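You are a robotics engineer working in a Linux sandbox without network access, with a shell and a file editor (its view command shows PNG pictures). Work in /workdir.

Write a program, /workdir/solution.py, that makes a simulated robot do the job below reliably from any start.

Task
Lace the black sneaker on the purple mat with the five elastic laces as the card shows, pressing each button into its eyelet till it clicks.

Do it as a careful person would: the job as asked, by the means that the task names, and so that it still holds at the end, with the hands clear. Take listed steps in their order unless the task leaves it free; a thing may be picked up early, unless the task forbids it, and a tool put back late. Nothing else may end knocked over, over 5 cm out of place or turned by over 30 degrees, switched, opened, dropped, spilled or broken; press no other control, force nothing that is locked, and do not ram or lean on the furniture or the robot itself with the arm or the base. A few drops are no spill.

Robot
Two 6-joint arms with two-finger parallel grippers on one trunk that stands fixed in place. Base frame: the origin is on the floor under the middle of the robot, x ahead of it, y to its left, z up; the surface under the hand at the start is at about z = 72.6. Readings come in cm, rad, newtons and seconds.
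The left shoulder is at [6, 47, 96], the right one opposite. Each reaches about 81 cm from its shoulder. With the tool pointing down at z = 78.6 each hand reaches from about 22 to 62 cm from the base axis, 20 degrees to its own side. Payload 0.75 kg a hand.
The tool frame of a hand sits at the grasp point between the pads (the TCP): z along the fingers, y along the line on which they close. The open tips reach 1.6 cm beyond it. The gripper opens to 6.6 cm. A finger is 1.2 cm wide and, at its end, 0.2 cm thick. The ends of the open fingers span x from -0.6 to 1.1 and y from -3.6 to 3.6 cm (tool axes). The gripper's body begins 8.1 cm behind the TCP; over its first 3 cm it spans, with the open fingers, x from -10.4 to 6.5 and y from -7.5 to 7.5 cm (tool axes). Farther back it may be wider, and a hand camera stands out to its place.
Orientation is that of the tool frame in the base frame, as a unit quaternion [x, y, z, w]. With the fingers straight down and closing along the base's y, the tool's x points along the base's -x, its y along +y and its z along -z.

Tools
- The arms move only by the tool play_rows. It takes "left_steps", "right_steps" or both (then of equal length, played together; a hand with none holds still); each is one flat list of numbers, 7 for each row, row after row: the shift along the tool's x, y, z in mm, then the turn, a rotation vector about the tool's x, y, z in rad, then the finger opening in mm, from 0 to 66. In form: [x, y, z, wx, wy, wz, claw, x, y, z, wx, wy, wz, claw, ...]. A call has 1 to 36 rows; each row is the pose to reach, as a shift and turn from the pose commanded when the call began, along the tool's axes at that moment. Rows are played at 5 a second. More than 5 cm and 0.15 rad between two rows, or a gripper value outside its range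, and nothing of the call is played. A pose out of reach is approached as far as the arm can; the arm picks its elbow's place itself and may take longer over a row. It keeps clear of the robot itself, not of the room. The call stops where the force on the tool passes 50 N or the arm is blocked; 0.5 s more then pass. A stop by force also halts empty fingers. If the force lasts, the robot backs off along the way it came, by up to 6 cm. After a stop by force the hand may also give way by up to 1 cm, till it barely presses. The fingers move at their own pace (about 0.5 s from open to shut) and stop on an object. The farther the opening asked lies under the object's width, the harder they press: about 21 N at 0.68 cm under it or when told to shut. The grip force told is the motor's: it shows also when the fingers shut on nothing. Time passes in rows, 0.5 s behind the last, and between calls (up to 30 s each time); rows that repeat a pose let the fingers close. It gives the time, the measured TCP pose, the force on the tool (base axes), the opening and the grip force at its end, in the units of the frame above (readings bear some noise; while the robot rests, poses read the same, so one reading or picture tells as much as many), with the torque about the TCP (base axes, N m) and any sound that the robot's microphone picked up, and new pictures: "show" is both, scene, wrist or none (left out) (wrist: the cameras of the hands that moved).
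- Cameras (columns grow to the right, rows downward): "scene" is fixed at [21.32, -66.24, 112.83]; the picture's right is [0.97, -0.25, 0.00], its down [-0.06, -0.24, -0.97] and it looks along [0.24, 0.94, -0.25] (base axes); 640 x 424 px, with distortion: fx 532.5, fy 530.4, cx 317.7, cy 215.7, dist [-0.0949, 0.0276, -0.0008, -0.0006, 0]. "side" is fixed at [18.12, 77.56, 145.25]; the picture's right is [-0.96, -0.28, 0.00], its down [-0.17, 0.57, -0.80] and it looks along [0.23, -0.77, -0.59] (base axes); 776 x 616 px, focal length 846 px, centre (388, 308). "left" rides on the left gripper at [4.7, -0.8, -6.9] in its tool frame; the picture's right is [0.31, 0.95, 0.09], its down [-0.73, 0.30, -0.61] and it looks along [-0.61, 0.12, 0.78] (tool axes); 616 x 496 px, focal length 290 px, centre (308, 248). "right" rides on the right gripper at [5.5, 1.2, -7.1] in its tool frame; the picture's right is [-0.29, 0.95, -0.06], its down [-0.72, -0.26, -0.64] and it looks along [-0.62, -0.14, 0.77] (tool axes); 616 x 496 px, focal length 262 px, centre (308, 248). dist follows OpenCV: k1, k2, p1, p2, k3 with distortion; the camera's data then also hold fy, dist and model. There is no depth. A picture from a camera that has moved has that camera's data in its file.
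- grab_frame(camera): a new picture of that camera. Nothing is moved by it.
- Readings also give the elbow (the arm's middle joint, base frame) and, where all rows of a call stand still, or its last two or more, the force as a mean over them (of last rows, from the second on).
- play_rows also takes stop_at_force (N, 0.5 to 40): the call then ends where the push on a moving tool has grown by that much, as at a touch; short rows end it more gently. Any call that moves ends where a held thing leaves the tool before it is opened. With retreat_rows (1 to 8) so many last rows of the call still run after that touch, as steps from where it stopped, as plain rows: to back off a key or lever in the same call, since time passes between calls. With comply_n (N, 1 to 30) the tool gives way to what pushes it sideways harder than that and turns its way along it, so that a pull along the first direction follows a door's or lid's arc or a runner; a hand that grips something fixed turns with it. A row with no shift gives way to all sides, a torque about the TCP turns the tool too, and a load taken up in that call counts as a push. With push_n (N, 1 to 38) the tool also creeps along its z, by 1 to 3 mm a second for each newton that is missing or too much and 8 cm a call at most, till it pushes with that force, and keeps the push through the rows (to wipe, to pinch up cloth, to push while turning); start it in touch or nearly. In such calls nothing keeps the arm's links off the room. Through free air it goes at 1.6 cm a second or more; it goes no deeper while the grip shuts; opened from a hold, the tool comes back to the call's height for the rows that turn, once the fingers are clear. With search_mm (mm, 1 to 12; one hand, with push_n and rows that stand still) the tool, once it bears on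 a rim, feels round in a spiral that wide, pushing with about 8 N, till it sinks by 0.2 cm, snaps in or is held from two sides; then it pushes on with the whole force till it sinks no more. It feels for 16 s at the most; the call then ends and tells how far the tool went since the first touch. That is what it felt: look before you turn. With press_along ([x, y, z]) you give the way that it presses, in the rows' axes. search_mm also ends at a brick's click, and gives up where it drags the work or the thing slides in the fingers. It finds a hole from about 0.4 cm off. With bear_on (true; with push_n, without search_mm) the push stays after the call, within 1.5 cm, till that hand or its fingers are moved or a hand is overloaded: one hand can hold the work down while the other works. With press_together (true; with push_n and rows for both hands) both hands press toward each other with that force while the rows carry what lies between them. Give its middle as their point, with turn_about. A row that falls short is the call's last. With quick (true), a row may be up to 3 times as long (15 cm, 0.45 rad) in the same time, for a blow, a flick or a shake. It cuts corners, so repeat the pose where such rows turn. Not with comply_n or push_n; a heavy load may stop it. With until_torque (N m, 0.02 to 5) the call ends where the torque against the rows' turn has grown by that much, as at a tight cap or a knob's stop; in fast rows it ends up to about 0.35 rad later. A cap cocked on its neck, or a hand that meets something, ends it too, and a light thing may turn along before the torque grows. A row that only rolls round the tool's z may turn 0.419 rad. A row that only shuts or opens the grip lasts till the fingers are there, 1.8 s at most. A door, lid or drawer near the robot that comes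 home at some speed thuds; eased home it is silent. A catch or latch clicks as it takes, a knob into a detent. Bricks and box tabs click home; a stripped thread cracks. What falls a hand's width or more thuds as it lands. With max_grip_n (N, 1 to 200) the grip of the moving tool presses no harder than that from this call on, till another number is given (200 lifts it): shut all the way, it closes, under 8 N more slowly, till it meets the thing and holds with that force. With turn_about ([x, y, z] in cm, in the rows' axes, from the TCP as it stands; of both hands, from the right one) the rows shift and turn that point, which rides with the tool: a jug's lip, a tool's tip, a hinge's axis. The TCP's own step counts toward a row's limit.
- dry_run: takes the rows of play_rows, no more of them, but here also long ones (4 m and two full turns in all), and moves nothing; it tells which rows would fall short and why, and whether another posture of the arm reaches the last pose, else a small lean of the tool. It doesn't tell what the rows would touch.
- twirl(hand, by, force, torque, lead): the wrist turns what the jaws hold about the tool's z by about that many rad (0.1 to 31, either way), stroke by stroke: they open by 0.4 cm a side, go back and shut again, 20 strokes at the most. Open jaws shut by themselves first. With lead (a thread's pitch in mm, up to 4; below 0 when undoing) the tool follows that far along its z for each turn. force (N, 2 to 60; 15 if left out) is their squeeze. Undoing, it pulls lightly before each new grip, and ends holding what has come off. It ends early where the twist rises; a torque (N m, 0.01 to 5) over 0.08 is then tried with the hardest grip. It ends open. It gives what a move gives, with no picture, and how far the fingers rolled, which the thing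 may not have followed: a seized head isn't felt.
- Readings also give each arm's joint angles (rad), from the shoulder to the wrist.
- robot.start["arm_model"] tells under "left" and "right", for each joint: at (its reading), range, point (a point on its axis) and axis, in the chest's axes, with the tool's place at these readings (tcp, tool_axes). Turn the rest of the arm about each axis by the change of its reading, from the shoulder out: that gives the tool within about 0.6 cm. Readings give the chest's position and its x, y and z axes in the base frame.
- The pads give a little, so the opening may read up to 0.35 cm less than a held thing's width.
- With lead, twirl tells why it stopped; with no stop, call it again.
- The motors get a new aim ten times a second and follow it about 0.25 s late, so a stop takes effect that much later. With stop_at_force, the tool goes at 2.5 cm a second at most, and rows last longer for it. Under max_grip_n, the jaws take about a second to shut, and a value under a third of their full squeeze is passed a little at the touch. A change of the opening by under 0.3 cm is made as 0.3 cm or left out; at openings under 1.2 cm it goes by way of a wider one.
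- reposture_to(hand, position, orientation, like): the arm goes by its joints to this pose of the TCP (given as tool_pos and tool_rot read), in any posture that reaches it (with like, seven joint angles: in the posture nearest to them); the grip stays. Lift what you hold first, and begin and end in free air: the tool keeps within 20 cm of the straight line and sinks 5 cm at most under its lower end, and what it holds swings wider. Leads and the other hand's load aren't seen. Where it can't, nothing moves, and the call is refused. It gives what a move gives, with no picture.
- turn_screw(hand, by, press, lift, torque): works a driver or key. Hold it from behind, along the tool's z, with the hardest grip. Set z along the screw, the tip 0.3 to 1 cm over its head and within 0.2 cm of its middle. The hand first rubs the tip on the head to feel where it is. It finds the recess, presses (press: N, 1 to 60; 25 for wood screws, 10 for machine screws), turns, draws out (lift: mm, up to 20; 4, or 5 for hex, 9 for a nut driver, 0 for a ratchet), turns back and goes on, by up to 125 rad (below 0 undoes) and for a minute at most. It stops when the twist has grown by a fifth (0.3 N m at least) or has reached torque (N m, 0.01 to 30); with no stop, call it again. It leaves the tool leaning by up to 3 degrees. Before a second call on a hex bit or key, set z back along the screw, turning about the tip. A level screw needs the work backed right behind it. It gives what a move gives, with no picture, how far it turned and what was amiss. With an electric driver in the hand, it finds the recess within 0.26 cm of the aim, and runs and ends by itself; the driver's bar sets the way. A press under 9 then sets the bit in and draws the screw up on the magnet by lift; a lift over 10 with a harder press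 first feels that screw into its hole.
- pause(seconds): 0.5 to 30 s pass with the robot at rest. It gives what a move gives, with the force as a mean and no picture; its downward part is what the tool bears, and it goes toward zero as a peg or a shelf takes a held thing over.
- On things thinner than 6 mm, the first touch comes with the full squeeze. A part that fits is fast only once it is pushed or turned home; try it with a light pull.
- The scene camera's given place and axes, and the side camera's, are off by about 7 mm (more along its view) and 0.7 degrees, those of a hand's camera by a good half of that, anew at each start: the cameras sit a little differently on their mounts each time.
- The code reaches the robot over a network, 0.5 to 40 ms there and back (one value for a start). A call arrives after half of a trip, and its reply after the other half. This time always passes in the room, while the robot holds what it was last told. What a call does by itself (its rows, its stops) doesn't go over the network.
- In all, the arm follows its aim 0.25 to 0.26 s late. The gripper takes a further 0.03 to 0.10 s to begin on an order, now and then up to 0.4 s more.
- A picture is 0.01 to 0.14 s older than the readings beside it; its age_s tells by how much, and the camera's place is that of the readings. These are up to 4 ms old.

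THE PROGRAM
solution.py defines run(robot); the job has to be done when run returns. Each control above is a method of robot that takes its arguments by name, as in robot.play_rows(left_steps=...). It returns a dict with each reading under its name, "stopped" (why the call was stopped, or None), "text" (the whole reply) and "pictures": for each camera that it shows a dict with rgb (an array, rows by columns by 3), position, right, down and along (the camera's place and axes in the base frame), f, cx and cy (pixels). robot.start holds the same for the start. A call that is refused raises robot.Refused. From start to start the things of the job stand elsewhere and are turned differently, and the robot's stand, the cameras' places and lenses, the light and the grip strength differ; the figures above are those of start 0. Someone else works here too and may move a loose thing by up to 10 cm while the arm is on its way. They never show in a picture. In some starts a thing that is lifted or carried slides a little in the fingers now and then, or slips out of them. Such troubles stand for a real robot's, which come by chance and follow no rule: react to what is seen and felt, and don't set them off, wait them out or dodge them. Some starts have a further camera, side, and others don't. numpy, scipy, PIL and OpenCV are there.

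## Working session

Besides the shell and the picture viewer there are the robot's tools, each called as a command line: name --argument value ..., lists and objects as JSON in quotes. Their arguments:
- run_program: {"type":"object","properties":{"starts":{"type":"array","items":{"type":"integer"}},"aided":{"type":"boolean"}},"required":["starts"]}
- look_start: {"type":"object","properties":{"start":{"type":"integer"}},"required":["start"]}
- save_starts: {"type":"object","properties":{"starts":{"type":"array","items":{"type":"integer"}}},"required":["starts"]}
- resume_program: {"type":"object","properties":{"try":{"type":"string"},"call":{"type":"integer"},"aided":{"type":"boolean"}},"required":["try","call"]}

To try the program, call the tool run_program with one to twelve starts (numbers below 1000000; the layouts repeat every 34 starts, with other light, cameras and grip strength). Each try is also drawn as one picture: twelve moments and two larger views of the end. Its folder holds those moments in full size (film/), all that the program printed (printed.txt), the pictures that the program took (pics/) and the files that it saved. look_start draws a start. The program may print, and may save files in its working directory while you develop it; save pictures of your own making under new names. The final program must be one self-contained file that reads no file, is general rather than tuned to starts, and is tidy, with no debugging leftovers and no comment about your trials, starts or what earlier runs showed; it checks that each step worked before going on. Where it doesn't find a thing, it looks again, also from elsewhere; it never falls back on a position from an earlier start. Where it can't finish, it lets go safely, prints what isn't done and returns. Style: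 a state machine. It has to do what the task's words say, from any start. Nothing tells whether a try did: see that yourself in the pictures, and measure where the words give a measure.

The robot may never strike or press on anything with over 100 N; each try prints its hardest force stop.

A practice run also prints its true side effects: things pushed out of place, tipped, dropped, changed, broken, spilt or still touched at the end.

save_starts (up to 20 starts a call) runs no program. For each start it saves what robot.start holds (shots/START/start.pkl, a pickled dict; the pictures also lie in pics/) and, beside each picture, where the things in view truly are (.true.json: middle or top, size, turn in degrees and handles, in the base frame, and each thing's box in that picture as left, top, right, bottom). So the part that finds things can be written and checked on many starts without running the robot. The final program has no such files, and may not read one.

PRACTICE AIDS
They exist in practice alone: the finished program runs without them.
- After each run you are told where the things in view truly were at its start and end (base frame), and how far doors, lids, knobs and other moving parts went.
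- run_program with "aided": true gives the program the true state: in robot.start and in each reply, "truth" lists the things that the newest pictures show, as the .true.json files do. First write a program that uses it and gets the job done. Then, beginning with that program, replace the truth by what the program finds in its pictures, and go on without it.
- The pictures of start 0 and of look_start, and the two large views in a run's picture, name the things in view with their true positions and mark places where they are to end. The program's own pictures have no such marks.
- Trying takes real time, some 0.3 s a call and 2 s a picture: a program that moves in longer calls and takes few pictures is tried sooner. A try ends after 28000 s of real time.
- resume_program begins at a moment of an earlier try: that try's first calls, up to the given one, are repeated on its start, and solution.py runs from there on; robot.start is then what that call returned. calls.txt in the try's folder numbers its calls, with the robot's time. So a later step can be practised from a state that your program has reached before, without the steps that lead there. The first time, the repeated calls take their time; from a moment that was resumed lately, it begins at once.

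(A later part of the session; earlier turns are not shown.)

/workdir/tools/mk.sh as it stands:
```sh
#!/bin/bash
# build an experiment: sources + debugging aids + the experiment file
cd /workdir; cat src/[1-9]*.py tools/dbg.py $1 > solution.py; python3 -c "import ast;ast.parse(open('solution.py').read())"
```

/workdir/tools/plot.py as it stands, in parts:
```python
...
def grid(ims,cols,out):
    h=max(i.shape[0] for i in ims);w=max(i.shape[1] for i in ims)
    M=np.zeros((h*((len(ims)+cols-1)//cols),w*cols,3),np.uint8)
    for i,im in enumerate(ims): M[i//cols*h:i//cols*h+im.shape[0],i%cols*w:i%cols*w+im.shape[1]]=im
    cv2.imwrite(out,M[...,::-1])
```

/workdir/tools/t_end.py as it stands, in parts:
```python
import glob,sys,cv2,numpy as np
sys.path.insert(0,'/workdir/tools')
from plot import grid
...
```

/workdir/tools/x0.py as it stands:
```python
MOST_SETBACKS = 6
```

View /workdir/view/a.png

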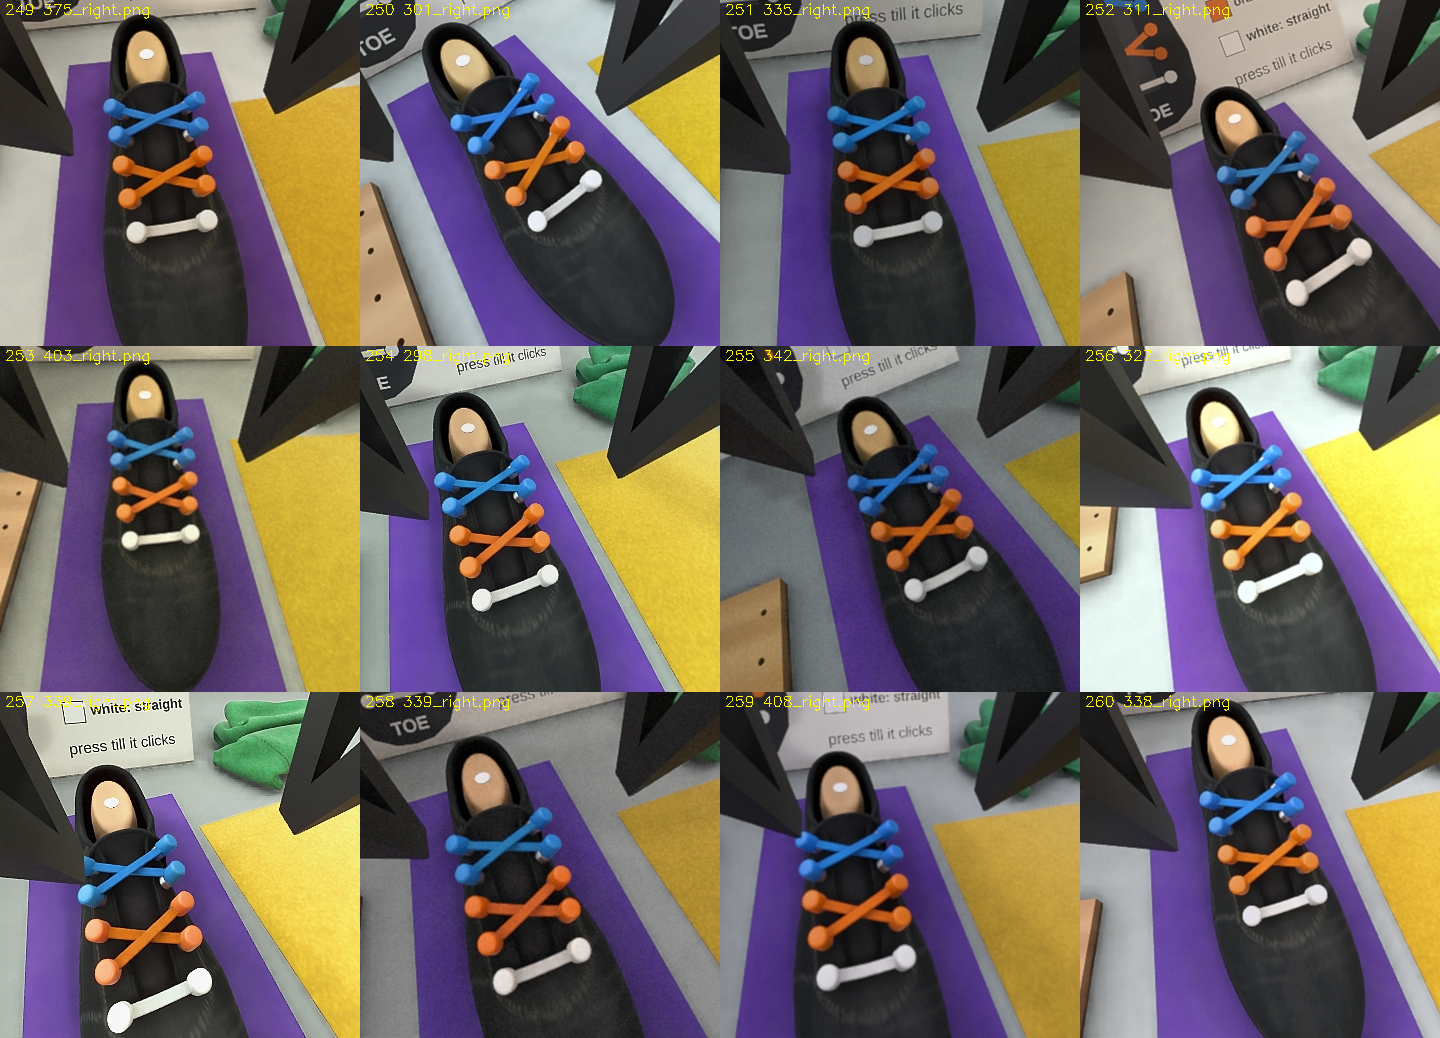

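run_program --starts '[261,262,263,264,265,266,267,268,269,270,271,272]'

```text
start 261: the program ran to its end; ended at 612 s after 306 calls; force stops 0; side effects: none; picture: runs/040_start261/film.png
truly, at the start (base frame, cm): white elastic lace middle [40.8, 14.2, 74.9]; white lace button middle [40.7, 16.3, 74.7], turned -87.0 degrees; white lace button middle [40.9, 12.1, 74.7], turned -87.0 degrees; orange elastic lace middle [33.8, 13.9, 74.9]; orange lace button middle [33.7, 16.4, 74.7], turned -87.0 degrees; orange lace button middle [33.9, 11.3, 74.7], turned -87.0 degrees; orange elastic lace middle [44.3, 14.4, 74.9]; orange lace button middle [44.1, 16.9, 74.7], turned -87.0 degrees; orange lace button middle [44.4, 11.8, 74.7], turned -87.0 degrees; blue elastic lace middle [47.8, 14.5, 74.9]; blue lace button middle [47.6, 17.3, 74.7], turned -87.0 degrees; blue lace button middle [47.9, 11.8, 74.7], turned -87.0 degrees; blue elastic lace middle [37.3, 14.0, 74.9]; blue lace button middle [37.1, 16.7, 74.7], turned -87.0 degrees; blue lace button middle [37.4, 11.3, 74.7], turned -87.0 degrees; lace block middle [40.8, 14.2, 73.7], turned -87.0 degrees
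truly, at the end (base frame, cm): white elastic lace middle [39.5, -2.8, 80.4]; white lace button middle [39.3, -0.8, 80.3], turned -77.0 degrees; white lace button middle [39.9, -4.8, 80.3], turned 73.0 degrees; orange elastic lace middle [42.3, -2.3, 81.3]; orange lace button middle [42.9, 0.2, 81.5], turned -79.0 degrees; orange lace button middle [41.8, -4.7, 80.9], turned 61.0 degrees; orange elastic lace middle [42.2, -2.5, 81.4]; orange lace button middle [41.1, -0.3, 80.9], turned -77.0 degrees; orange lace button middle [43.6, -4.6, 81.4], turned 51.0 degrees; blue elastic lace middle [46.0, -1.9, 82.4]; blue lace button middle [44.8, 0.5, 82.0], turned -69.0 degrees; blue lace button middle [47.4, -4.2, 82.3], turned 51.0 degrees; blue elastic lace middle [46.1, -1.8, 82.3]; blue lace button middle [46.7, 0.9, 82.4], turned -37.0 degrees; blue lace button middle [45.4, -4.4, 81.9], turned 78.0 degrees; yellow duster middle [39.1, -27.0, 72.9], its own corners [[53.2, -38.8, 73.0], [51.0, -13.1, 73.0], [25.2, -15.3, 73.0], [27.5, -40.9, 73.0]], 99% lying open
All ten buttons have clicked; 10 of them are seen in their eyelets.

start 262: the program ran to its end; ended at 656 s after 399 calls; force stops 0; side effects: none; picture: runs/040_start262/film.png
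truly, at the start (base frame, cm): white elastic lace middle [34.1, 9.4, 75.7]; white lace button middle [34.3, 11.5, 75.4], turned -93.0 degrees; white lace button middle [34.0, 7.4, 75.4], turned -93.0 degrees; orange elastic lace middle [27.2, 9.9, 75.6]; orange lace button middle [27.3, 12.4, 75.4], turned -93.0 degrees; orange lace button middle [27.0, 7.3, 75.4], turned -93.0 degrees; orange elastic lace middle [37.6, 9.2, 75.6]; orange lace button middle [37.8, 11.8, 75.4], turned -93.0 degrees; orange lace button middle [37.5, 6.7, 75.4], turned -93.0 degrees; blue elastic lace middle [41.1, 9.0, 75.6]; blue lace button middle [41.3, 11.7, 75.4], turned -93.0 degrees; blue lace button middle [41.0, 6.3, 75.4], turned -93.0 degrees; blue elastic lace middle [30.7, 9.7, 75.6]; blue lace button middle [30.8, 12.4, 75.4], turned -93.0 degrees; blue lace button middle [30.5, 6.9, 75.4], turned -93.0 degrees; lasted sneaker middle [40.2, -7.7, 78.9], turned 177.0 degrees
truly, at the end (base frame, cm): white elastic lace middle [34.2, 9.6, 75.7]; white lace button middle [34.4, 11.7, 75.4], turned -92.0 degrees; white lace button middle [34.0, 7.5, 75.4], turned -94.0 degrees; orange elastic lace middle [27.2, 10.1, 75.6]; orange lace button middle [27.5, 12.7, 75.4], turned -93.0 degrees; orange lace button middle [27.0, 7.6, 75.4], turned -95.0 degrees; orange elastic lace middle [37.7, 9.3, 75.6]; orange lace button middle [37.9, 11.9, 75.4], turned -95.0 degrees; orange lace button middle [37.5, 6.8, 75.4], turned -94.0 degrees; blue elastic lace middle [38.2, -6.5, 82.0]; blue lace button middle [40.6, -5.6, 82.7], turned -74.0 degrees; blue lace button middle [35.9, -7.3, 80.9], turned 123.0 degrees; blue elastic lace middle [42.5, -8.1, 83.3]; blue lace button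 middle [42.5, -5.5, 83.2], turned -56.0 degrees; blue lace button middle [42.4, -10.7, 83.0], turned 97.0 degrees; yellow duster middle [32.9, -32.2, 73.7], its own corners [[45.3, -45.6, 73.7], [46.5, -19.9, 73.7], [20.6, -18.7, 73.7], [19.5, -44.4, 73.7]], 99% lying open
turn_in: the shoe is not where it was
turn_in: the shoe is not where it was
turn_in: the shoe is not where it was
turn_in: the shoe is not where it was
turn_in: the shoe is not where it was
turn_in: the shoe is not where it was
press: the eyelet is not where it was
turn_in: the shoe is not where it was
turn_in: the shoe is not where it was
press: the eyelet is not where it was
press: the eyelet is not where it was
press: the stud does not find its eyelet
press: the button has shifted in the fingers
press: the hand does not come over the eyelet
turn_in: the shoe is not where it was
turn_in: the shoe is not where it was
turn_in: the shoe is not where it was
turn_in: the shoe is not where it was
turn_in: the shoe is not where it was
turn_in: the shoe is not where it was
Not done: the blue lace from left eyelet 4 to right eyelet 5, counted from the toe.
Not done: the orange lace from left eyelet 3 to right eyelet 2, counted from the toe.
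Not done: the orange lace from left eyelet 2 to right eyelet 3, counted from the toe.
Not done: the white lace from left eyelet 1 to right eyelet 1, counted from the toe.

start 263: the program ran to its end; ended at 555 s after 253 calls; force stops 0; side effects: none; picture: runs/040_start263/film.png
truly, at the start (base frame, cm): white elastic lace middle [42.1, 15.9, 75.3]; white lace button middle [41.7, 18.0, 75.1], turned -80.0 degrees; white lace button middle [42.5, 13.8, 75.1], turned -80.0 degrees; orange elastic lace middle [35.2, 14.7, 75.3]; orange lace button middle [34.7, 17.2, 75.1], turned -80.0 degrees; orange lace button middle [35.7, 12.1, 75.1], turned -80.0 degrees; orange elastic lace middle [45.5, 16.5, 75.3]; orange lace button middle [45.1, 19.0, 75.1], turned -80.0 degrees; orange lace button middle [46.0, 14.0, 75.1], turned -80.0 degrees; blue elastic lace middle [49.0, 17.1, 75.3]; blue lace button middle [48.5, 19.8, 75.1], turned -80.0 degrees; blue lace button middle [49.5, 14.5, 75.1], turned -80.0 degrees; blue elastic lace middle [38.6, 15.3, 75.3]; blue lace button middle [38.2, 18.0, 75.1], turned -80.0 degrees; blue lace button middle [39.1, 12.6, 75.1], turned -80.0 degrees; lasted sneaker middle [42.3, 0.5, 78.6], turned -170.0 degrees
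truly, at the end (base frame, cm): white elastic lace middle [37.0, -0.7, 80.8]; white lace button middle [36.6, 1.3, 80.7], turned -69.0 degrees; white lace button middle [37.4, -2.7, 80.7], turned 28.0 degrees; orange elastic lace middle [39.8, -0.1, 81.7]; orange lace button middle [40.3, 2.3, 81.9], turned -74.0 degrees; orange lace button middle [39.3, -2.6, 81.2], turned 27.0 degrees; orange elastic lace middle [39.7, -0.3, 81.8]; orange lace button middle [38.4, 1.8, 81.2], turned -76.0 degrees; orange lace button middle [41.1, -2.4, 81.8], turned 27.0 degrees; blue elastic lace middle [43.4, 0.4, 82.8]; blue lace button middle [42.1, 2.7, 82.4], turned -60.0 degrees; blue lace button middle [44.9, -1.9, 82.7], turned 38.0 degrees; blue elastic lace middle [43.5, 0.5, 82.7]; blue lace button middle [44.0, 3.2, 82.8], turned -44.0 degrees; blue lace button middle [42.9, -2.2, 82.3], turned 101.0 degrees; yellow duster middle [42.2, -23.8, 73.3], its own corners [[57.4, -34.0, 73.4], [52.6, -8.7, 73.3], [27.1, -13.5, 73.3], [32.1, -38.7, 73.3]], 99% lying open
press: the button has shifted in the fingers
All ten buttons have clicked; 10 of them are seen in their eyelets.

start 264: the program ran to its end; ended at 582 s after 275 calls; force stops 0; side effects: none; picture: runs/040_start264/film.png
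truly, at the start (base frame, cm): white elastic lace middle [43.4, 11.2, 75.7]; white lace button middle [43.2, 13.3, 75.4], turned -85.0 degrees; white lace button middle [43.5, 9.1, 75.4], turned -85.0 degrees; orange elastic lace middle [36.4, 10.5, 75.6]; orange lace button middle [36.1, 13.1, 75.4], turned -85.0 degrees; orange lace button middle [36.6, 8.0, 75.4], turned -85.0 degrees; orange elastic lace middle [46.8, 11.5, 75.6]; orange lace button middle [46.6, 14.1, 75.4], turned -85.0 degrees; orange lace button middle [47.1, 9.0, 75.4], turned -85.0 degrees; blue elastic lace middle [50.3, 11.8, 75.6]; blue lace button middle [50.1, 14.5, 75.4], turned -85.0 degrees; blue lace button middle [50.6, 9.1, 75.4], turned -85.0 degrees; blue elastic lace middle [39.9, 10.9, 75.6]; blue lace button middle [39.6, 13.6, 75.4], turned -85.0 degrees; blue lace button middle [40.1, 8.2, 75.4], turned -85.0 degrees; lace block middle [43.4, 11.2, 74.4], turned -85.0 degrees
truly, at the end (base frame, cm): white elastic lace middle [39.4, -6.0, 81.2]; white lace button middle [39.3, -4.0, 81.0], turned -77.0 degrees; white lace button middle [39.5, -8.1, 81.1], turned -1.0 degrees; orange elastic lace middle [42.2, -5.8, 82.0]; orange lace button middle [43.0, -3.4, 82.2], turned -78.0 degrees; orange lace button middle [41.5, -8.2, 81.6], turned 23.0 degrees; orange elastic lace middle [42.1, -6.0, 82.2]; orange lace button middle [41.1, -3.7, 81.6], turned -73.0 degrees; orange lace button middle [43.2, -8.2, 82.2], turned 2.0 degrees; blue elastic lace middle [45.9, -5.8, 83.2]; blue lace button middle [44.9, -3.3, 82.7], turned -54.0 degrees; blue lace button middle [47.1, -8.2, 83.1], turned 22.0 degrees; blue elastic lace middle [46.0, -5.6, 83.0]; blue lace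 button middle [46.8, -3.0, 83.1], turned -55.0 degrees; blue lace button middle [45.1, -8.2, 82.6], turned 65.0 degrees; yellow duster middle [36.0, -29.6, 73.7], its own corners [[49.2, -42.2, 73.7], [48.7, -16.4, 73.7], [22.8, -17.0, 73.7], [23.4, -42.6, 73.7]], 99% lying open
All ten buttons have clicked; 10 of them are seen in their eyelets.

start 265: the program ran to its end; ended at 570 s after 276 calls; force stops 0; side effects: none; picture: runs/040_start265/film.png
truly, at the start (base frame, cm): white elastic lace middle [49.2, 15.7, 75.3]; white lace button middle [48.7, 17.8, 75.1], turned -78.0 degrees; white lace button middle [49.6, 13.6, 75.1], turned -78.0 degrees; orange elastic lace middle [42.3, 14.2, 75.3]; orange lace button middle [41.8, 16.7, 75.1], turned -78.0 degrees; orange lace button middle [42.9, 11.7, 75.1], turned -78.0 degrees; orange elastic lace middle [52.6, 16.4, 75.3]; orange lace button middle [52.1, 18.9, 75.1], turned -78.0 degrees; orange lace button middle [53.1, 13.9, 75.1], turned -78.0 degrees; blue elastic lace middle [56.0, 17.2, 75.2]; blue lace button middle [55.4, 19.8, 75.1], turned -78.0 degrees; blue lace button middle [56.6, 14.5, 75.1], turned -78.0 degrees; blue elastic lace middle [45.8, 15.0, 75.2]; blue lace button middle [45.2, 17.6, 75.1], turned -78.0 degrees; blue lace button middle [46.3, 12.3, 75.1], turned -78.0 degrees; lasted sneaker middle [41.3, -4.3, 78.5], turned -174.0 degrees
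truly, at the end (base frame, cm): white elastic lace middle [36.0, -5.1, 80.7]; white lace button middle [35.8, -3.1, 80.7], turned -59.0 degrees; white lace button middle [36.3, -7.2, 80.7], turned -5.0 degrees; orange elastic lace middle [38.8, -4.7, 81.6]; orange lace button middle [39.5, -2.3, 81.8], turned -74.0 degrees; orange lace button middle [38.2, -7.1, 81.2], turned -11.0 degrees; orange elastic lace middle [38.7, -4.9, 81.8]; orange lace button middle [37.5, -2.7, 81.3], turned -58.0 degrees; orange lace button middle [40.0, -7.1, 81.8], turned -38.0 degrees; blue elastic lace middle [42.5, -4.5, 82.8]; blue lace button middle [41.3, -2.0, 82.3], turned -54.0 degrees; blue lace button middle [43.8, -6.8, 82.7], turned 27.0 degrees; blue elastic lace middle [42.6, -4.3, 82.6]; blue lace button middle [43.3, -1.7, 82.7], turned -55.0 degrees; blue lace button middle [41.8, -6.9, 82.2], turned -30.0 degrees; yellow duster middle [40.2, -27.3, 73.3], its own corners [[54.3, -38.9, 73.3], [51.9, -13.3, 73.3], [26.1, -15.8, 73.3], [28.7, -41.3, 73.3]], 99% lying open
All ten buttons have clicked; 10 of them are seen in their eyelets.

start 266: the program ran to its end; ended at 733 s after 360 calls; force stops 0; side effects: none; picture: runs/040_start266/film.png
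truly, at the start (base frame, cm): white elastic lace middle [34.0, 11.4, 75.3]; white lace button middle [34.3, 13.5, 75.1], turned -96.0 degrees; white lace button middle [33.8, 9.3, 75.1], turned -96.0 degrees; orange elastic lace middle [27.1, 12.2, 75.3]; orange lace button middle [27.4, 14.7, 75.1], turned -96.0 degrees; orange lace button middle [26.8, 9.7, 75.1], turned -96.0 degrees; orange elastic lace middle [37.5, 11.0, 75.3]; orange lace button middle [37.8, 13.6, 75.1], turned -96.0 degrees; orange lace button middle [37.2, 8.5, 75.1], turned -96.0 degrees; blue elastic lace middle [41.0, 10.7, 75.3]; blue lace button middle [41.3, 13.4, 75.1], turned -96.0 degrees; blue lace button middle [40.7, 8.0, 75.1], turned -96.0 degrees; blue elastic lace middle [30.5, 11.8, 75.3]; blue lace button middle [30.8, 14.5, 75.1], turned -96.0 degrees; blue lace button middle [30.3, 9.1, 75.1], turned -96.0 degrees; lasted sneaker middle [40.0, -7.9, 78.6], turned 174.0 degrees
truly, at the end (base frame, cm): white elastic lace middle [34.9, -7.6, 80.8]; white lace button middle [35.1, -5.6, 80.7], turned -89.0 degrees; white lace button middle [34.7, -9.6, 80.7], turned 17.0 degrees; orange elastic lace middle [37.7, -7.7, 81.6]; orange lace button middle [38.9, -5.6, 81.8], turned 7.0 degrees; orange lace button middle [36.7, -10.0, 81.2], turned -60.0 degrees; orange elastic lace middle [37.7, -7.9, 81.8]; orange lace button middle [37.0, -5.5, 81.2], turned -98.0 degrees; orange lace button middle [38.4, -10.3, 81.8], turned -40.0 degrees; blue elastic lace middle [41.4, -8.3, 82.8]; blue lace button middle [40.8, -5.7, 82.4], turned -84.0 degrees; blue lace button middle [42.2, -10.9, 82.8], turned -9.0 degrees; blue elastic lace middle [41.5, -8.2, 82.7]; blue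 lace button middle [42.8, -5.7, 82.8], turned -109.0 degrees; blue lace button middle [40.2, -10.6, 82.4], turned -155.0 degrees; yellow duster middle [32.6, -31.4, 73.3], its own corners [[44.2, -45.5, 73.4], [46.8, -19.9, 73.3], [21.1, -17.3, 73.3], [18.6, -42.8, 73.3]], 99% lying open
All ten buttons have clicked; 10 of them are seen in their eyelets.

start 267: the program ran to its end; ended at 593 s after 287 calls; force stops 0; side effects: none; picture: runs/040_start267/film.png
truly, at the start (base frame, cm): white elastic lace middle [41.4, 0.6, 75.0]; white lace button middle [41.7, 2.7, 74.7], turned -97.0 degrees; white lace button middle [41.1, -1.5, 74.7], turned -97.0 degrees; orange elastic lace middle [34.5, 1.5, 74.9]; orange lace button middle [34.8, 4.0, 74.7], turned -97.0 degrees; orange lace button middle [34.1, -1.1, 74.7], turned -97.0 degrees; orange elastic lace middle [44.9, 0.2, 74.9]; orange lace button middle [45.2, 2.7, 74.7], turned -97.0 degrees; orange lace button middle [44.6, -2.3, 74.7], turned -97.0 degrees; blue elastic lace middle [48.4, -0.2, 74.9]; blue lace button middle [48.7, 2.5, 74.7], turned -97.0 degrees; blue lace button middle [48.0, -2.9, 74.7], turned -97.0 degrees; blue elastic lace middle [37.9, 1.0, 74.9]; blue lace button middle [38.3, 3.7, 74.7], turned -97.0 degrees; blue lace button middle [37.6, -1.6, 74.7], turned -97.0 degrees; lace block middle [41.4, 0.6, 73.7], turned -97.0 degrees
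truly, at the end (base frame, cm): white elastic lace middle [37.3, -14.9, 80.4]; white lace button middle [37.6, -12.9, 80.3], turned -112.0 degrees; white lace button middle [37.0, -17.0, 80.3], turned -57.0 degrees; orange elastic lace middle [40.1, -15.3, 81.3]; orange lace button middle [41.4, -13.2, 81.5], turned -101.0 degrees; orange lace button middle [38.9, -17.5, 80.9], turned -64.0 degrees; orange elastic lace middle [40.0, -15.5, 81.4]; orange lace button middle [39.5, -13.0, 80.9], turned -111.0 degrees; orange lace button middle [40.6, -17.9, 81.4], turned -68.0 degrees; blue elastic lace middle [43.7, -16.1, 82.5]; blue lace button middle [43.3, -13.4, 82.0], turned -93.0 degrees; blue lace button middle [44.4, -18.7, 82.3], turned -13.0 degrees; blue elastic lace middle [43.8, -15.9, 82.3]; blue lace button middle [45.3, -13.6, 82.4], turned -96.0 degrees; blue lace button middle [42.5, -18.3, 81.9], turned -28.0 degrees; lasted sneaker middle [42.8, -15.8, 78.2], turned 171.0 degrees
All ten buttons have clicked; 10 of them are seen in their eyelets.

start 268: the program ran to its end; ended at 598 s after 293 calls; force stops 0; side effects: none; picture: runs/040_start268/film.png
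truly, at the start (base frame, cm): white elastic lace middle [48.6, 11.9, 74.4]; white lace button middle [48.4, 14.0, 74.2], turned -87.0 degrees; white lace button middle [48.7, 9.8, 74.2], turned -87.0 degrees; orange elastic lace middle [41.6, 11.4, 74.4]; orange lace button middle [41.4, 14.0, 74.2], turned -87.0 degrees; orange lace button middle [41.7, 8.9, 74.2], turned -87.0 degrees; orange elastic lace middle [52.1, 12.1, 74.4]; orange lace button middle [51.9, 14.6, 74.2], turned -87.0 degrees; orange lace button middle [52.2, 9.5, 74.2], turned -87.0 degrees; blue elastic lace middle [55.6, 12.3, 74.4]; blue lace button middle [55.4, 15.0, 74.2], turned -87.0 degrees; blue lace button middle [55.7, 9.6, 74.2], turned -87.0 degrees; blue elastic lace middle [45.1, 11.7, 74.4]; blue lace button middle [44.9, 14.4, 74.2], turned -87.0 degrees; blue lace button middle [45.2, 8.9, 74.2], turned -87.0 degrees; lace block middle [48.6, 11.9, 73.2], turned -87.0 degrees
truly, at the end (base frame, cm): white elastic lace middle [35.3, -6.5, 79.9]; white lace button middle [35.3, -4.4, 79.8], turned -82.0 degrees; white lace button middle [35.4, -8.5, 79.8], turned -33.0 degrees; orange elastic lace middle [38.2, -6.3, 80.8]; orange lace button middle [39.1, -4.0, 80.9], turned -83.0 degrees; orange lace button middle [37.3, -8.7, 80.4], turned -8.0 degrees; orange elastic lace middle [38.1, -6.5, 81.0]; orange lace button middle [37.2, -4.2, 80.4], turned -64.0 degrees; orange lace button middle [39.1, -8.8, 81.0], turned -76.0 degrees; blue elastic lace middle [41.9, -6.5, 81.9]; blue lace button middle [41.0, -4.0, 81.5], turned -44.0 degrees; blue lace button middle [42.9, -9.0, 81.9], turned 9.0 degrees; blue elastic lace middle [42.0, -6.4, 81.8]; blue lace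 button middle [43.0, -3.8, 81.9], turned -51.0 degrees; blue lace button middle [41.0, -8.9, 81.4], turned 11.0 degrees; yellow duster middle [35.7, -29.1, 72.5], its own corners [[48.2, -42.5, 72.5], [49.2, -16.7, 72.5], [23.3, -15.7, 72.5], [22.4, -41.4, 72.5]], 99% lying open
All ten buttons have clicked; 10 of them are seen in their eyelets.

start 269: the program ran to its end; ended at 639 s after 293 calls; force stops 0; side effects: none; picture: runs/040_start269/film.png
truly, at the start (base frame, cm): white elastic lace middle [40.7, 17.8, 75.8]; white lace button middle [40.1, 19.9, 75.6], turned -74.0 degrees; white lace button middle [41.2, 15.8, 75.6], turned -74.0 degrees; orange elastic lace middle [33.9, 15.9, 75.8]; orange lace button middle [33.2, 18.4, 75.6], turned -74.0 degrees; orange lace button middle [34.6, 13.5, 75.6], turned -74.0 degrees; orange elastic lace middle [44.0, 18.8, 75.8]; orange lace button middle [43.3, 21.2, 75.6], turned -74.0 degrees; orange lace button middle [44.7, 16.3, 75.6], turned -74.0 degrees; blue elastic lace middle [47.4, 19.7, 75.8]; blue lace button middle [46.7, 22.4, 75.6], turned -74.0 degrees; blue lace button middle [48.1, 17.1, 75.6], turned -74.0 degrees; blue elastic lace middle [37.3, 16.9, 75.8]; blue lace button middle [36.6, 19.5, 75.6], turned -74.0 degrees; blue lace button middle [38.0, 14.3, 75.6], turned -74.0 degrees; lasted sneaker middle [43.4, 0.2, 79.0], turned -166.0 degrees
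truly, at the end (base frame, cm): white elastic lace middle [38.4, -1.5, 81.2]; white lace button middle [38.0, 0.5, 81.2], turned -14.0 degrees; white lace button middle [39.0, -3.5, 81.1], turned 2.0 degrees; orange elastic lace middle [41.2, -0.7, 82.2]; orange lace button middle [41.5, 1.8, 82.3], turned -63.0 degrees; orange lace button middle [40.9, -3.2, 81.8], turned 20.0 degrees; orange elastic lace middle [41.1, -0.9, 82.3]; orange lace button middle [39.7, 1.2, 81.7], turned -72.0 degrees; orange lace button middle [42.7, -2.9, 82.2], turned 17.0 degrees; blue elastic lace middle [44.8, 0.1, 83.3]; blue lace button middle [43.3, 2.3, 82.9], turned -61.0 degrees; blue lace button middle [46.4, -2.1, 83.2], turned 28.0 degrees; blue elastic lace middle [44.8, 0.2, 83.2]; blue lace button middle [45.2, 3.0, 83.3], turned -32.0 degrees; blue lace button middle [44.5, -2.5, 82.9], turned 58.0 degrees; lace block middle [40.5, 18.2, 74.5], turned -74.0 degrees
All ten buttons have clicked; 10 of them are seen in their eyelets.

start 270: the program ran to its end; ended at 622 s after 309 calls; force stops 0; side effects: none; picture: runs/040_start270/film.png
truly, at the start (base frame, cm): white elastic lace middle [42.2, 11.5, 75.4]; white lace button middle [42.4, 13.6, 75.2], turned -94.0 degrees; white lace button middle [42.1, 9.4, 75.2], turned -94.0 degrees; orange elastic lace middle [35.3, 12.0, 75.4]; orange lace button middle [35.4, 14.6, 75.2], turned -94.0 degrees; orange lace button middle [35.1, 9.5, 75.2], turned -94.0 degrees; orange elastic lace middle [45.7, 11.3, 75.4]; orange lace button middle [45.9, 13.8, 75.2], turned -94.0 degrees; orange lace button middle [45.6, 8.7, 75.2], turned -94.0 degrees; blue elastic lace middle [49.2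, 11.0, 75.4]; blue lace button middle [49.4, 13.7, 75.2], turned -94.0 degrees; blue lace button middle [49.0, 8.3, 75.2], turned -94.0 degrees; blue elastic lace middle [38.8, 11.8, 75.4]; blue lace button middle [38.9, 14.5, 75.2], turned -94.0 degrees; blue lace button middle [38.6, 9.1, 75.2], turned -94.0 degrees; lasted sneaker middle [41.0, -6.4, 78.7], turned 172.0 degrees
truly, at the end (base frame, cm): white elastic lace middle [36.7, -6.5, 81.0]; white lace button middle [37.0, -4.5, 80.8], turned -81.0 degrees; white lace button middle [36.4, -8.6, 80.9], turned 73.0 degrees; orange elastic lace middle [39.6, -6.8, 81.8]; orange lace button middle [40.8, -4.7, 81.9], turned -88.0 degrees; orange lace button middle [38.4, -9.0, 81.4], turned 15.0 degrees; orange elastic lace middle [39.4, -7.0, 81.9]; orange lace button middle [38.8, -4.5, 81.3], turned -84.0 degrees; orange lace button middle [40.1, -9.4, 81.9], turned 0.0 degrees; blue elastic lace middle [43.2, -7.5, 82.9]; blue lace button middle [42.6, -4.9, 82.5], turned -83.0 degrees; blue lace button middle [43.9, -10.1, 82.8], turned 51.0 degrees; blue elastic lace middle [43.3, -7.4, 82.8]; blue lace button middle [44.6, -5.0, 82.9], turned -83.0 degrees; blue lace button middle [41.9, -9.7, 82.4], turned 40.0 degrees; yellow duster middle [35.2, -30.3, 73.4], its own corners [[46.4, -44.9, 73.5], [49.9, -19.4, 73.4], [24.2, -15.9, 73.4], [20.8, -41.3, 73.4]], 99% lying open
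All ten buttons have clicked; 10 of them are seen in their eyelets.

start 271: the program ran to its end; ended at 568 s after 270 calls; force stops 0; side effects: none; picture: runs/040_start271/film.png
truly, at the start (base frame, cm): white elastic lace middle [50.0, 11.2, 74.7]; white lace button middle [50.2, 13.2, 74.5], turned -96.0 degrees; white lace button middle [49.8, 9.1, 74.5], turned -96.0 degrees; orange elastic lace middle [43.0, 11.9, 74.7]; orange lace button middle [43.3, 14.4, 74.5], turned -96.0 degrees; orange lace button middle [42.7, 9.3, 74.5], turned -96.0 degrees; orange elastic lace middle [53.4, 10.8, 74.7]; orange lace button middle [53.7, 13.3, 74.5], turned -96.0 degrees; orange lace button middle [53.2, 8.3, 74.5], turned -96.0 degrees; blue elastic lace middle [56.9, 10.4, 74.7]; blue lace button middle [57.2, 13.1, 74.5], turned -96.0 degrees; blue lace button middle [56.7, 7.7, 74.5], turned -96.0 degrees; blue elastic lace middle [46.5, 11.5, 74.7]; blue lace button middle [46.8, 14.2, 74.5], turned -96.0 degrees; blue lace button middle [46.2, 8.8, 74.5], turned -96.0 degrees; lasted sneaker middle [43.5, -5.5, 77.9], turned 177.0 degrees
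truly, at the end (base frame, cm): white elastic lace middle [38.2, -5.4, 80.2]; white lace button middle [38.3, -3.4, 80.1], turned -81.0 degrees; white lace button middle [38.1, -7.5, 80.2], turned 59.0 degrees; orange elastic lace middle [41.0, -5.4, 81.0]; orange lace button middle [42.1, -3.2, 81.2], turned -89.0 degrees; orange lace button middle [40.0, -7.7, 80.7], turned 23.0 degrees; orange elastic lace middle [40.9, -5.6, 81.2]; orange lace button middle [40.1, -3.2, 80.6], turned -83.0 degrees; orange lace button middle [41.8, -8.0, 81.2], turned 18.0 degrees; blue elastic lace middle [44.7, -5.8, 82.2]; blue lace button middle [43.9, -3.2, 81.7], turned -58.0 degrees; blue lace button middle [45.6, -8.3, 82.1], turned 21.0 degrees; blue elastic lace middle [44.8, -5.7, 82.1]; blue lace button middle [45.9, -3.2, 82.2], turned -49.0 degrees; blue lace button middle [43.7, -8.2, 81.8], turned 64.0 degrees; yellow duster middle [34.8, -30.0, 72.7], its own corners [[47.2, -43.5, 72.7], [48.4, -17.8, 72.7], [22.5, -16.6, 72.7], [21.5, -42.3, 72.7]], 99% lying open
All ten buttons have clicked; 10 of them are seen in their eyelets.

start 272: the program ran to its end; ended at 578 s after 269 calls; force stops 0; side effects: none; picture: runs/040_start272/film.png
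truly, at the start (base frame, cm): white elastic lace middle [51.5, 21.3, 74.7]; white lace button middle [51.2, 23.4, 74.5], turned -80.0 degrees; white lace button middle [51.9, 19.2, 74.5], turned -80.0 degrees; orange elastic lace middle [44.6, 20.1, 74.7]; orange lace button middle [44.2, 22.6, 74.5], turned -80.0 degrees; orange lace button middle [45.1, 17.6, 74.5], turned -80.0 degrees; orange elastic lace middle [55.0, 21.9, 74.7]; orange lace button middle [54.6, 24.4, 74.5], turned -80.0 degrees; orange lace button middle [55.4, 19.4, 74.5], turned -80.0 degrees; blue elastic lace middle [58.4, 22.5, 74.7]; blue lace button middle [58.0, 25.1, 74.5], turned -80.0 degrees; blue lace button middle [58.9, 19.8, 74.5], turned -80.0 degrees; blue elastic lace middle [48.1, 20.7, 74.7]; blue lace button middle [47.6, 23.4, 74.5], turned -80.0 degrees; blue lace button middle [48.5, 18.0, 74.5], turned -80.0 degrees; lasted sneaker middle [44.9, 2.5, 77.9], turned -178.0 degrees
truly, at the end (base frame, cm): white elastic lace middle [39.8, 1.9, 80.2]; white lace button middle [39.8, 3.9, 80.1], turned -74.0 degrees; white lace button middle [39.9, -0.1, 80.1], turned 10.0 degrees; orange elastic lace middle [42.7, 2.1, 81.0]; orange lace button middle [43.5, 4.4, 81.2], turned -80.0 degrees; orange lace button middle [41.9, -0.3, 80.6], turned 14.0 degrees; orange elastic lace middle [42.6, 1.9, 81.2]; orange lace button middle [41.6, 4.2, 80.6], turned -73.0 degrees; orange lace button middle [43.7, -0.3, 81.1], turned 17.0 degrees; blue elastic lace middle [46.4, 2.0, 82.2]; blue lace button middle [45.4, 4.6, 81.7], turned -32.0 degrees; blue lace button middle [47.5, -0.4, 82.1], turned 56.0 degrees; blue elastic lace middle [46.4, 2.2, 82.0]; blue lace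 button middle [47.4, 4.8, 82.2], turned -46.0 degrees; blue lace button middle [45.5, -0.4, 81.6], turned 68.0 degrees; yellow duster middle [39.8, -23.3, 72.7], its own corners [[54.4, -34.3, 72.7], [51.0, -8.8, 72.7], [25.3, -12.3, 72.7], [28.9, -37.7, 72.7]], 99% lying open
All ten buttons have clicked; 10 of them are seen in their eyelets.
```

```bash
cd /workdir && cmp solution.py old/v040/solution.py && echo same; head -c 600 runs/040_start262/calls.txt; echo; sed -n 75,125p runs/040_start262/calls.txt | cut -c1-110; ls runs/040_start262/pics | grep png | sed -n 95,150p | tr '\n' ' '
```

```text
same
1 3.7 s play_rows
2 7.1 s play_rows
3 8.1 s play_rows
4 11.5 s play_rows
5 14.6 s play_rows
6 20.8 s play_rows
7 23.6 s play_rows
8 25.0 s play_rows
9 26.2 s play_rows
10 27.3 s play_rows
11 28.3 s play_rows
12 29.3 s play_rows
13 30.9 s play_rows
14 34.1 s play_rows
15 36.6 s play_rows
16 39.6 s play_rows
17 45.6 s play_rows
18 46.6 s play_rows
19 48.4 s play_rows
20 49.7 s play_rows
21 50.9 s play_rows
22 52.5 s play_rows
23 57.3 s play_rows
24 61.6 s play_rows
25 65.5 s play_rows
26 68.2 s play_rows
27 70.3 s play_rows
28 72.7 s play_rows
29 73.7 s play_rows
30 74.7 s play_rows
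31 75.6 s pl
75 163.9 s play_rows
76 165.4 s play_rows
77 166.6 s play_rows
78 167.8 s play_rows
79 168.8 s play_rows
80 170.3 s play_rows
81 175.4 s play_rows
82 179.6 s play_rows
83 183.8 s play_rows
84 186.2 s play_rows
85 188.5 s play_rows
86 191.0 s play_rows
87 192.0 s play_rows
88 193.0 s play_rows
89 194.0 s play_rows
90 196.4 s play_rows
91 198.8 s play_rows
92 199.8 s play_rows
93 200.8 s play_rows
94 201.8 s play_rows
95 202.8 s play_rows
96 206.4 s play_rows
97 210.7 s play_rows
98 213.0 s play_rows
99 214.1 s play_rows
100 216.4 s play_rows
101 218.6 s play_rows
102 219.5 s play_rows
103 221.7 s play_rows
104 223.9 s play_rows
105 225.0 s play_rows
106 227.4 s play_rows
107 229.8 s play_rows
108 230.7 s play_rows
109 233.0 s play_rows
110 235.1 s play_rows
111 236.3 s play_rows
112 238.4 s play_rows
113 240.6 s play_rows
114 241.5 s play_rows
115 243.9 s play_rows
116 245.9 s play_rows
117 246.9 s play_rows
118 247.9 s play_rows
119 250.5 s play_rows
120 251.5 s play_rows
121 252.7 s play_rows
122 254.1 s play_rows
123 255.2 s play_rows
124 256.7 s play_rows
125 259.1 s play_rows
136_right.png 137_right.png 139_right.png 141_right.png 143_right.png 144_right.png 145_right.png 146_right.png 147_right.png 148_right.png 150_right.png 151_right.png 153_right.png 154_right.png 156_right.png 157_right.png 160_right.png 161_right.png 162_right.png 163_right.png 164_right.png 165_right.png 166_right.png 167_right.png 168_right.png 169_right.png 171_right.png 172_right.png 173_right.png 174_right.png 175_right.png 176_right.png 177_right.png 178_right.png 179_right.png 180_right.png 181_right.png 183_right.png 184_right.png 185_right.png 186_right.png 187_right.png 188_right.png 189_right.png 190_right.png 191_right.png 192_right.png 193_right.png 195_right.png 196_right.png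 197_right.png 198_right.png 199_right.png 200_right.png 201_right.png 202_right.png 
```

```bash
cd /workdir && ls runs/040_start262/pics | grep png | sed -n 60,96p | tr '\n' ' '; cat > tools/pp.py <<'E'
"""pp.py run cols scale name ...: a run's saved pictures"""
import sys,cv2,numpy as np
sys.path.insert(0,'/workdir/tools')
from plot import grid
ims=[]
for n in sys.argv[4:]:
    h={'l':'left','r':'right'}[n[0]]; im=cv2.imread(f'/workdir/runs/{sys.argv[1]}/pics/{int(n[1:]):03d}_{h}.png')[...,::-1]
    im=np.ascontiguousarray(cv2.resize(im,None,fx=float(sys.argv[3]),fy=float(sys.argv[3]),interpolation=cv2.INTER_AREA)); cv2.putText(im,n,(4,14),0,0.5,(255,255,0)); ims.append(im)
grid(ims,int(sys.argv[2]),'/workdir/view/a.png')
E
```

```text
087_left.png 088_left.png 090_left.png 091_left.png 092_left.png 097_right.png 099_right.png 100_right.png 101_right.png 102_right.png 103_right.png 107_left.png 107_right.png 108_left.png 108_right.png 110_left.png 110_right.png 111_left.png 112_left.png 113_left.png 114_left.png 115_left.png 117_left.png 118_left.png 119_left.png 120_left.png 121_left.png 122_right.png 123_right.png 126_right.png 127_right.png 129_right.png 130_right.png 133_right.png 134_right.png 136_right.png 137_right.png 
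```

```bash
cd /workdir && python3 tools/pp.py 040_start262 3 0.8 r107 r108 r110 r122 r123 r127
```

```text
(no output)
```

View /workdir/view/a.png

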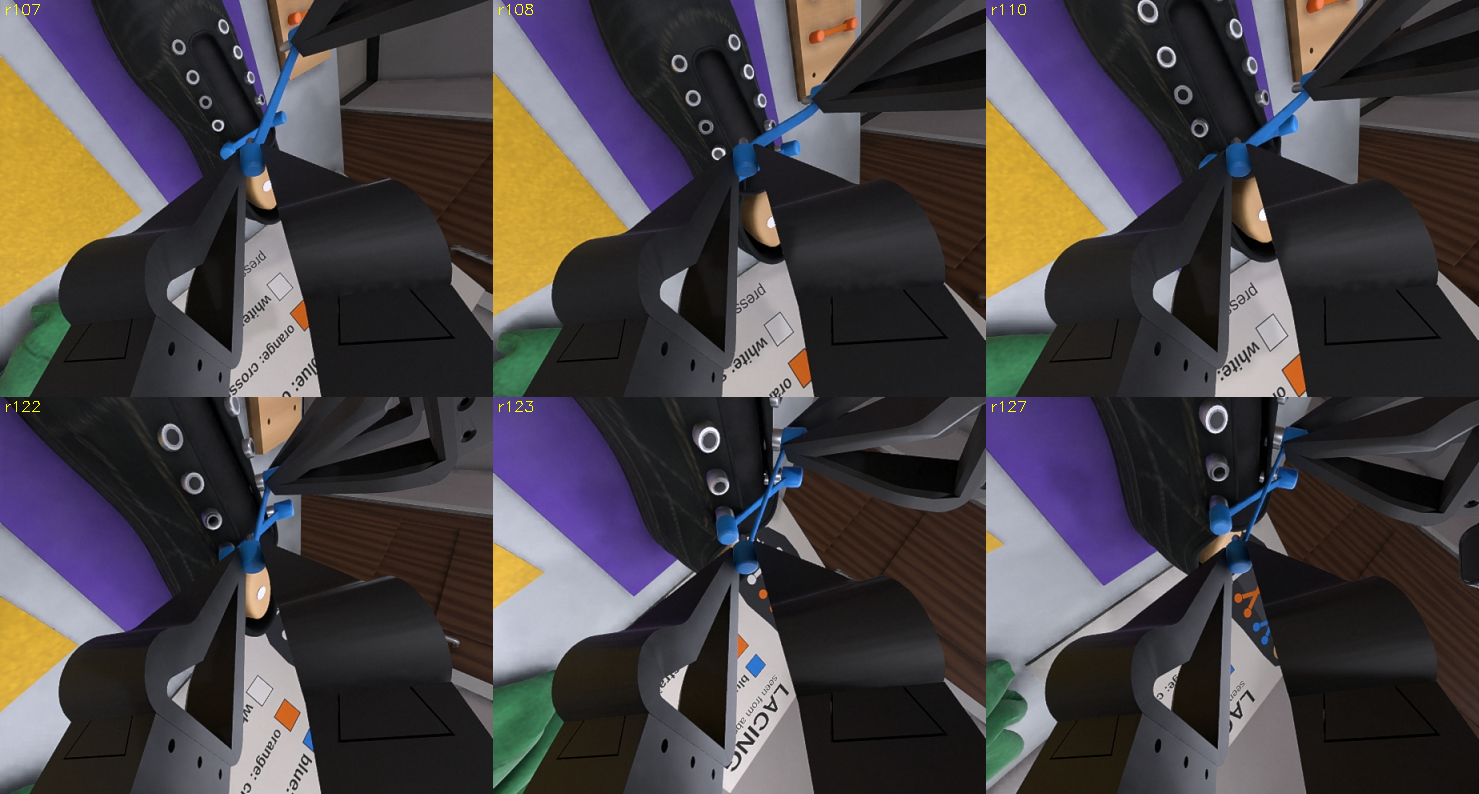

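```bash
cd /workdir && tools/mk.sh tools/x0.py
```

```text
(no output)
```

run_program --starts '[262,253]'

```text
start 262: the program ran to its end; ended at 797 s after 403 calls; force stops 0; side effects: none; picture: runs/041_start262/film.png
truly, at the start (base frame, cm): white elastic lace middle [34.1, 9.4, 75.7]; white lace button middle [34.3, 11.5, 75.4], turned -93.0 degrees; white lace button middle [34.0, 7.4, 75.4], turned -93.0 degrees; orange elastic lace middle [27.2, 9.9, 75.6]; orange lace button middle [27.3, 12.4, 75.4], turned -93.0 degrees; orange lace button middle [27.0, 7.3, 75.4], turned -93.0 degrees; orange elastic lace middle [37.6, 9.2, 75.6]; orange lace button middle [37.8, 11.8, 75.4], turned -93.0 degrees; orange lace button middle [37.5, 6.7, 75.4], turned -93.0 degrees; blue elastic lace middle [41.1, 9.0, 75.6]; blue lace button middle [41.3, 11.7, 75.4], turned -93.0 degrees; blue lace button middle [41.0, 6.3, 75.4], turned -93.0 degrees; blue elastic lace middle [30.7, 9.7, 75.6]; blue lace button middle [30.8, 12.4, 75.4], turned -93.0 degrees; blue lace button middle [30.5, 6.9, 75.4], turned -93.0 degrees; lasted sneaker middle [40.2, -7.7, 78.9], turned 177.0 degrees
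truly, at the end (base frame, cm): white elastic lace middle [34.8, -8.0, 81.1]; white lace button middle [34.9, -6.0, 81.1], turned -87.0 degrees; white lace button middle [34.8, -10.0, 81.1], turned 46.0 degrees; orange elastic lace middle [37.6, -8.0, 82.0]; orange lace button middle [38.6, -5.7, 82.2], turned 10.0 degrees; orange lace button middle [36.7, -10.3, 81.7], turned -34.0 degrees; orange elastic lace middle [37.5, -8.2, 82.2]; orange lace button middle [36.7, -5.8, 81.6], turned -89.0 degrees; orange lace button middle [38.4, -10.5, 82.1], turned -99.0 degrees; blue elastic lace middle [41.3, -8.3, 83.2]; blue lace button middle [40.5, -5.7, 82.7], turned -65.0 degrees; blue lace button middle [42.3, -10.9, 83.1], turned 56.0 degrees; blue elastic lace middle [41.4, -8.2, 83.0]; blue lace button middle [42.5, -5.7, 83.2], turned -62.0 degrees; blue lace button middle [40.3, -10.7, 82.6], turned 36.0 degrees; yellow duster middle [32.9, -32.2, 73.7], its own corners [[45.3, -45.6, 73.7], [46.5, -19.9, 73.7], [20.6, -18.7, 73.7], [19.5, -44.4, 73.7]], 99% lying open
press: the eyelet is not where it was
All ten buttons have clicked; 10 of them are seen in their eyelets.

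start 253: the program ran to its end; ended at 575 s after 274 calls; force stops 0; side effects: none; picture: runs/041_start253/film.png
truly, at the start (base frame, cm): white elastic lace middle [42.4, 8.6, 74.7]; white lace button middle [42.9, 10.6, 74.5], turned -105.0 degrees; white lace button middle [41.9, 6.5, 74.5], turned -105.0 degrees; orange elastic lace middle [35.6, 10.3, 74.7]; orange lace button middle [36.3, 12.8, 74.5], turned -105.0 degrees; orange lace button middle [35.0, 7.9, 74.5], turned -105.0 degrees; orange elastic lace middle [45.8, 7.7, 74.7]; orange lace button middle [46.4, 10.1, 74.5], turned -105.0 degrees; orange lace button middle [45.1, 5.2, 74.5], turned -105.0 degrees; blue elastic lace middle [49.2, 6.8, 74.7]; blue lace button middle [49.9, 9.4, 74.5], turned -105.0 degrees; blue lace button middle [48.5, 4.2, 74.5], turned -105.0 degrees; blue elastic lace middle [39.0, 9.5, 74.7]; blue lace button middle [39.7, 12.1, 74.5], turned -105.0 degrees; blue lace button middle [38.3, 6.8, 74.5], turned -105.0 degrees; lasted sneaker middle [43.2, -8.2, 77.9], turned 170.0 degrees
truly, at the end (base frame, cm): white elastic lace middle [38.0, -7.6, 80.2]; white lace button middle [38.4, -5.6, 80.1], turned -94.0 degrees; white lace button middle [37.7, -9.6, 80.1], turned 34.0 degrees; orange elastic lace middle [40.9, -8.0, 81.0]; orange lace button middle [42.2, -5.9, 81.2], turned -108.0 degrees; orange lace button middle [39.6, -10.1, 80.6], turned 57.0 degrees; orange elastic lace middle [40.8, -8.2, 81.2]; orange lace button middle [40.3, -5.7, 80.6], turned -90.0 degrees; orange lace button middle [41.3, -10.6, 81.2], turned 3.0 degrees; blue elastic lace middle [44.5, -8.8, 82.2]; blue lace button middle [44.0, -6.1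, 81.7], turned -75.0 degrees; blue lace button middle [45.1, -11.4, 82.1], turned 104.0 degrees; blue elastic lace middle [44.6, -8.7, 82.1]; blue lace button middle [46.0, -6.3, 82.2], turned -84.0 degrees; blue lace button middle [43.2, -11.0, 81.7], turned 116.0 degrees; yellow duster middle [35.3, -30.8, 72.7], its own corners [[45.5, -45.9, 72.7], [50.5, -20.7, 72.7], [25.1, -15.6, 72.7], [20.2, -40.8, 72.7]], 99% lying open
All ten buttons have clicked; 10 of them are seen in their eyelets.
```

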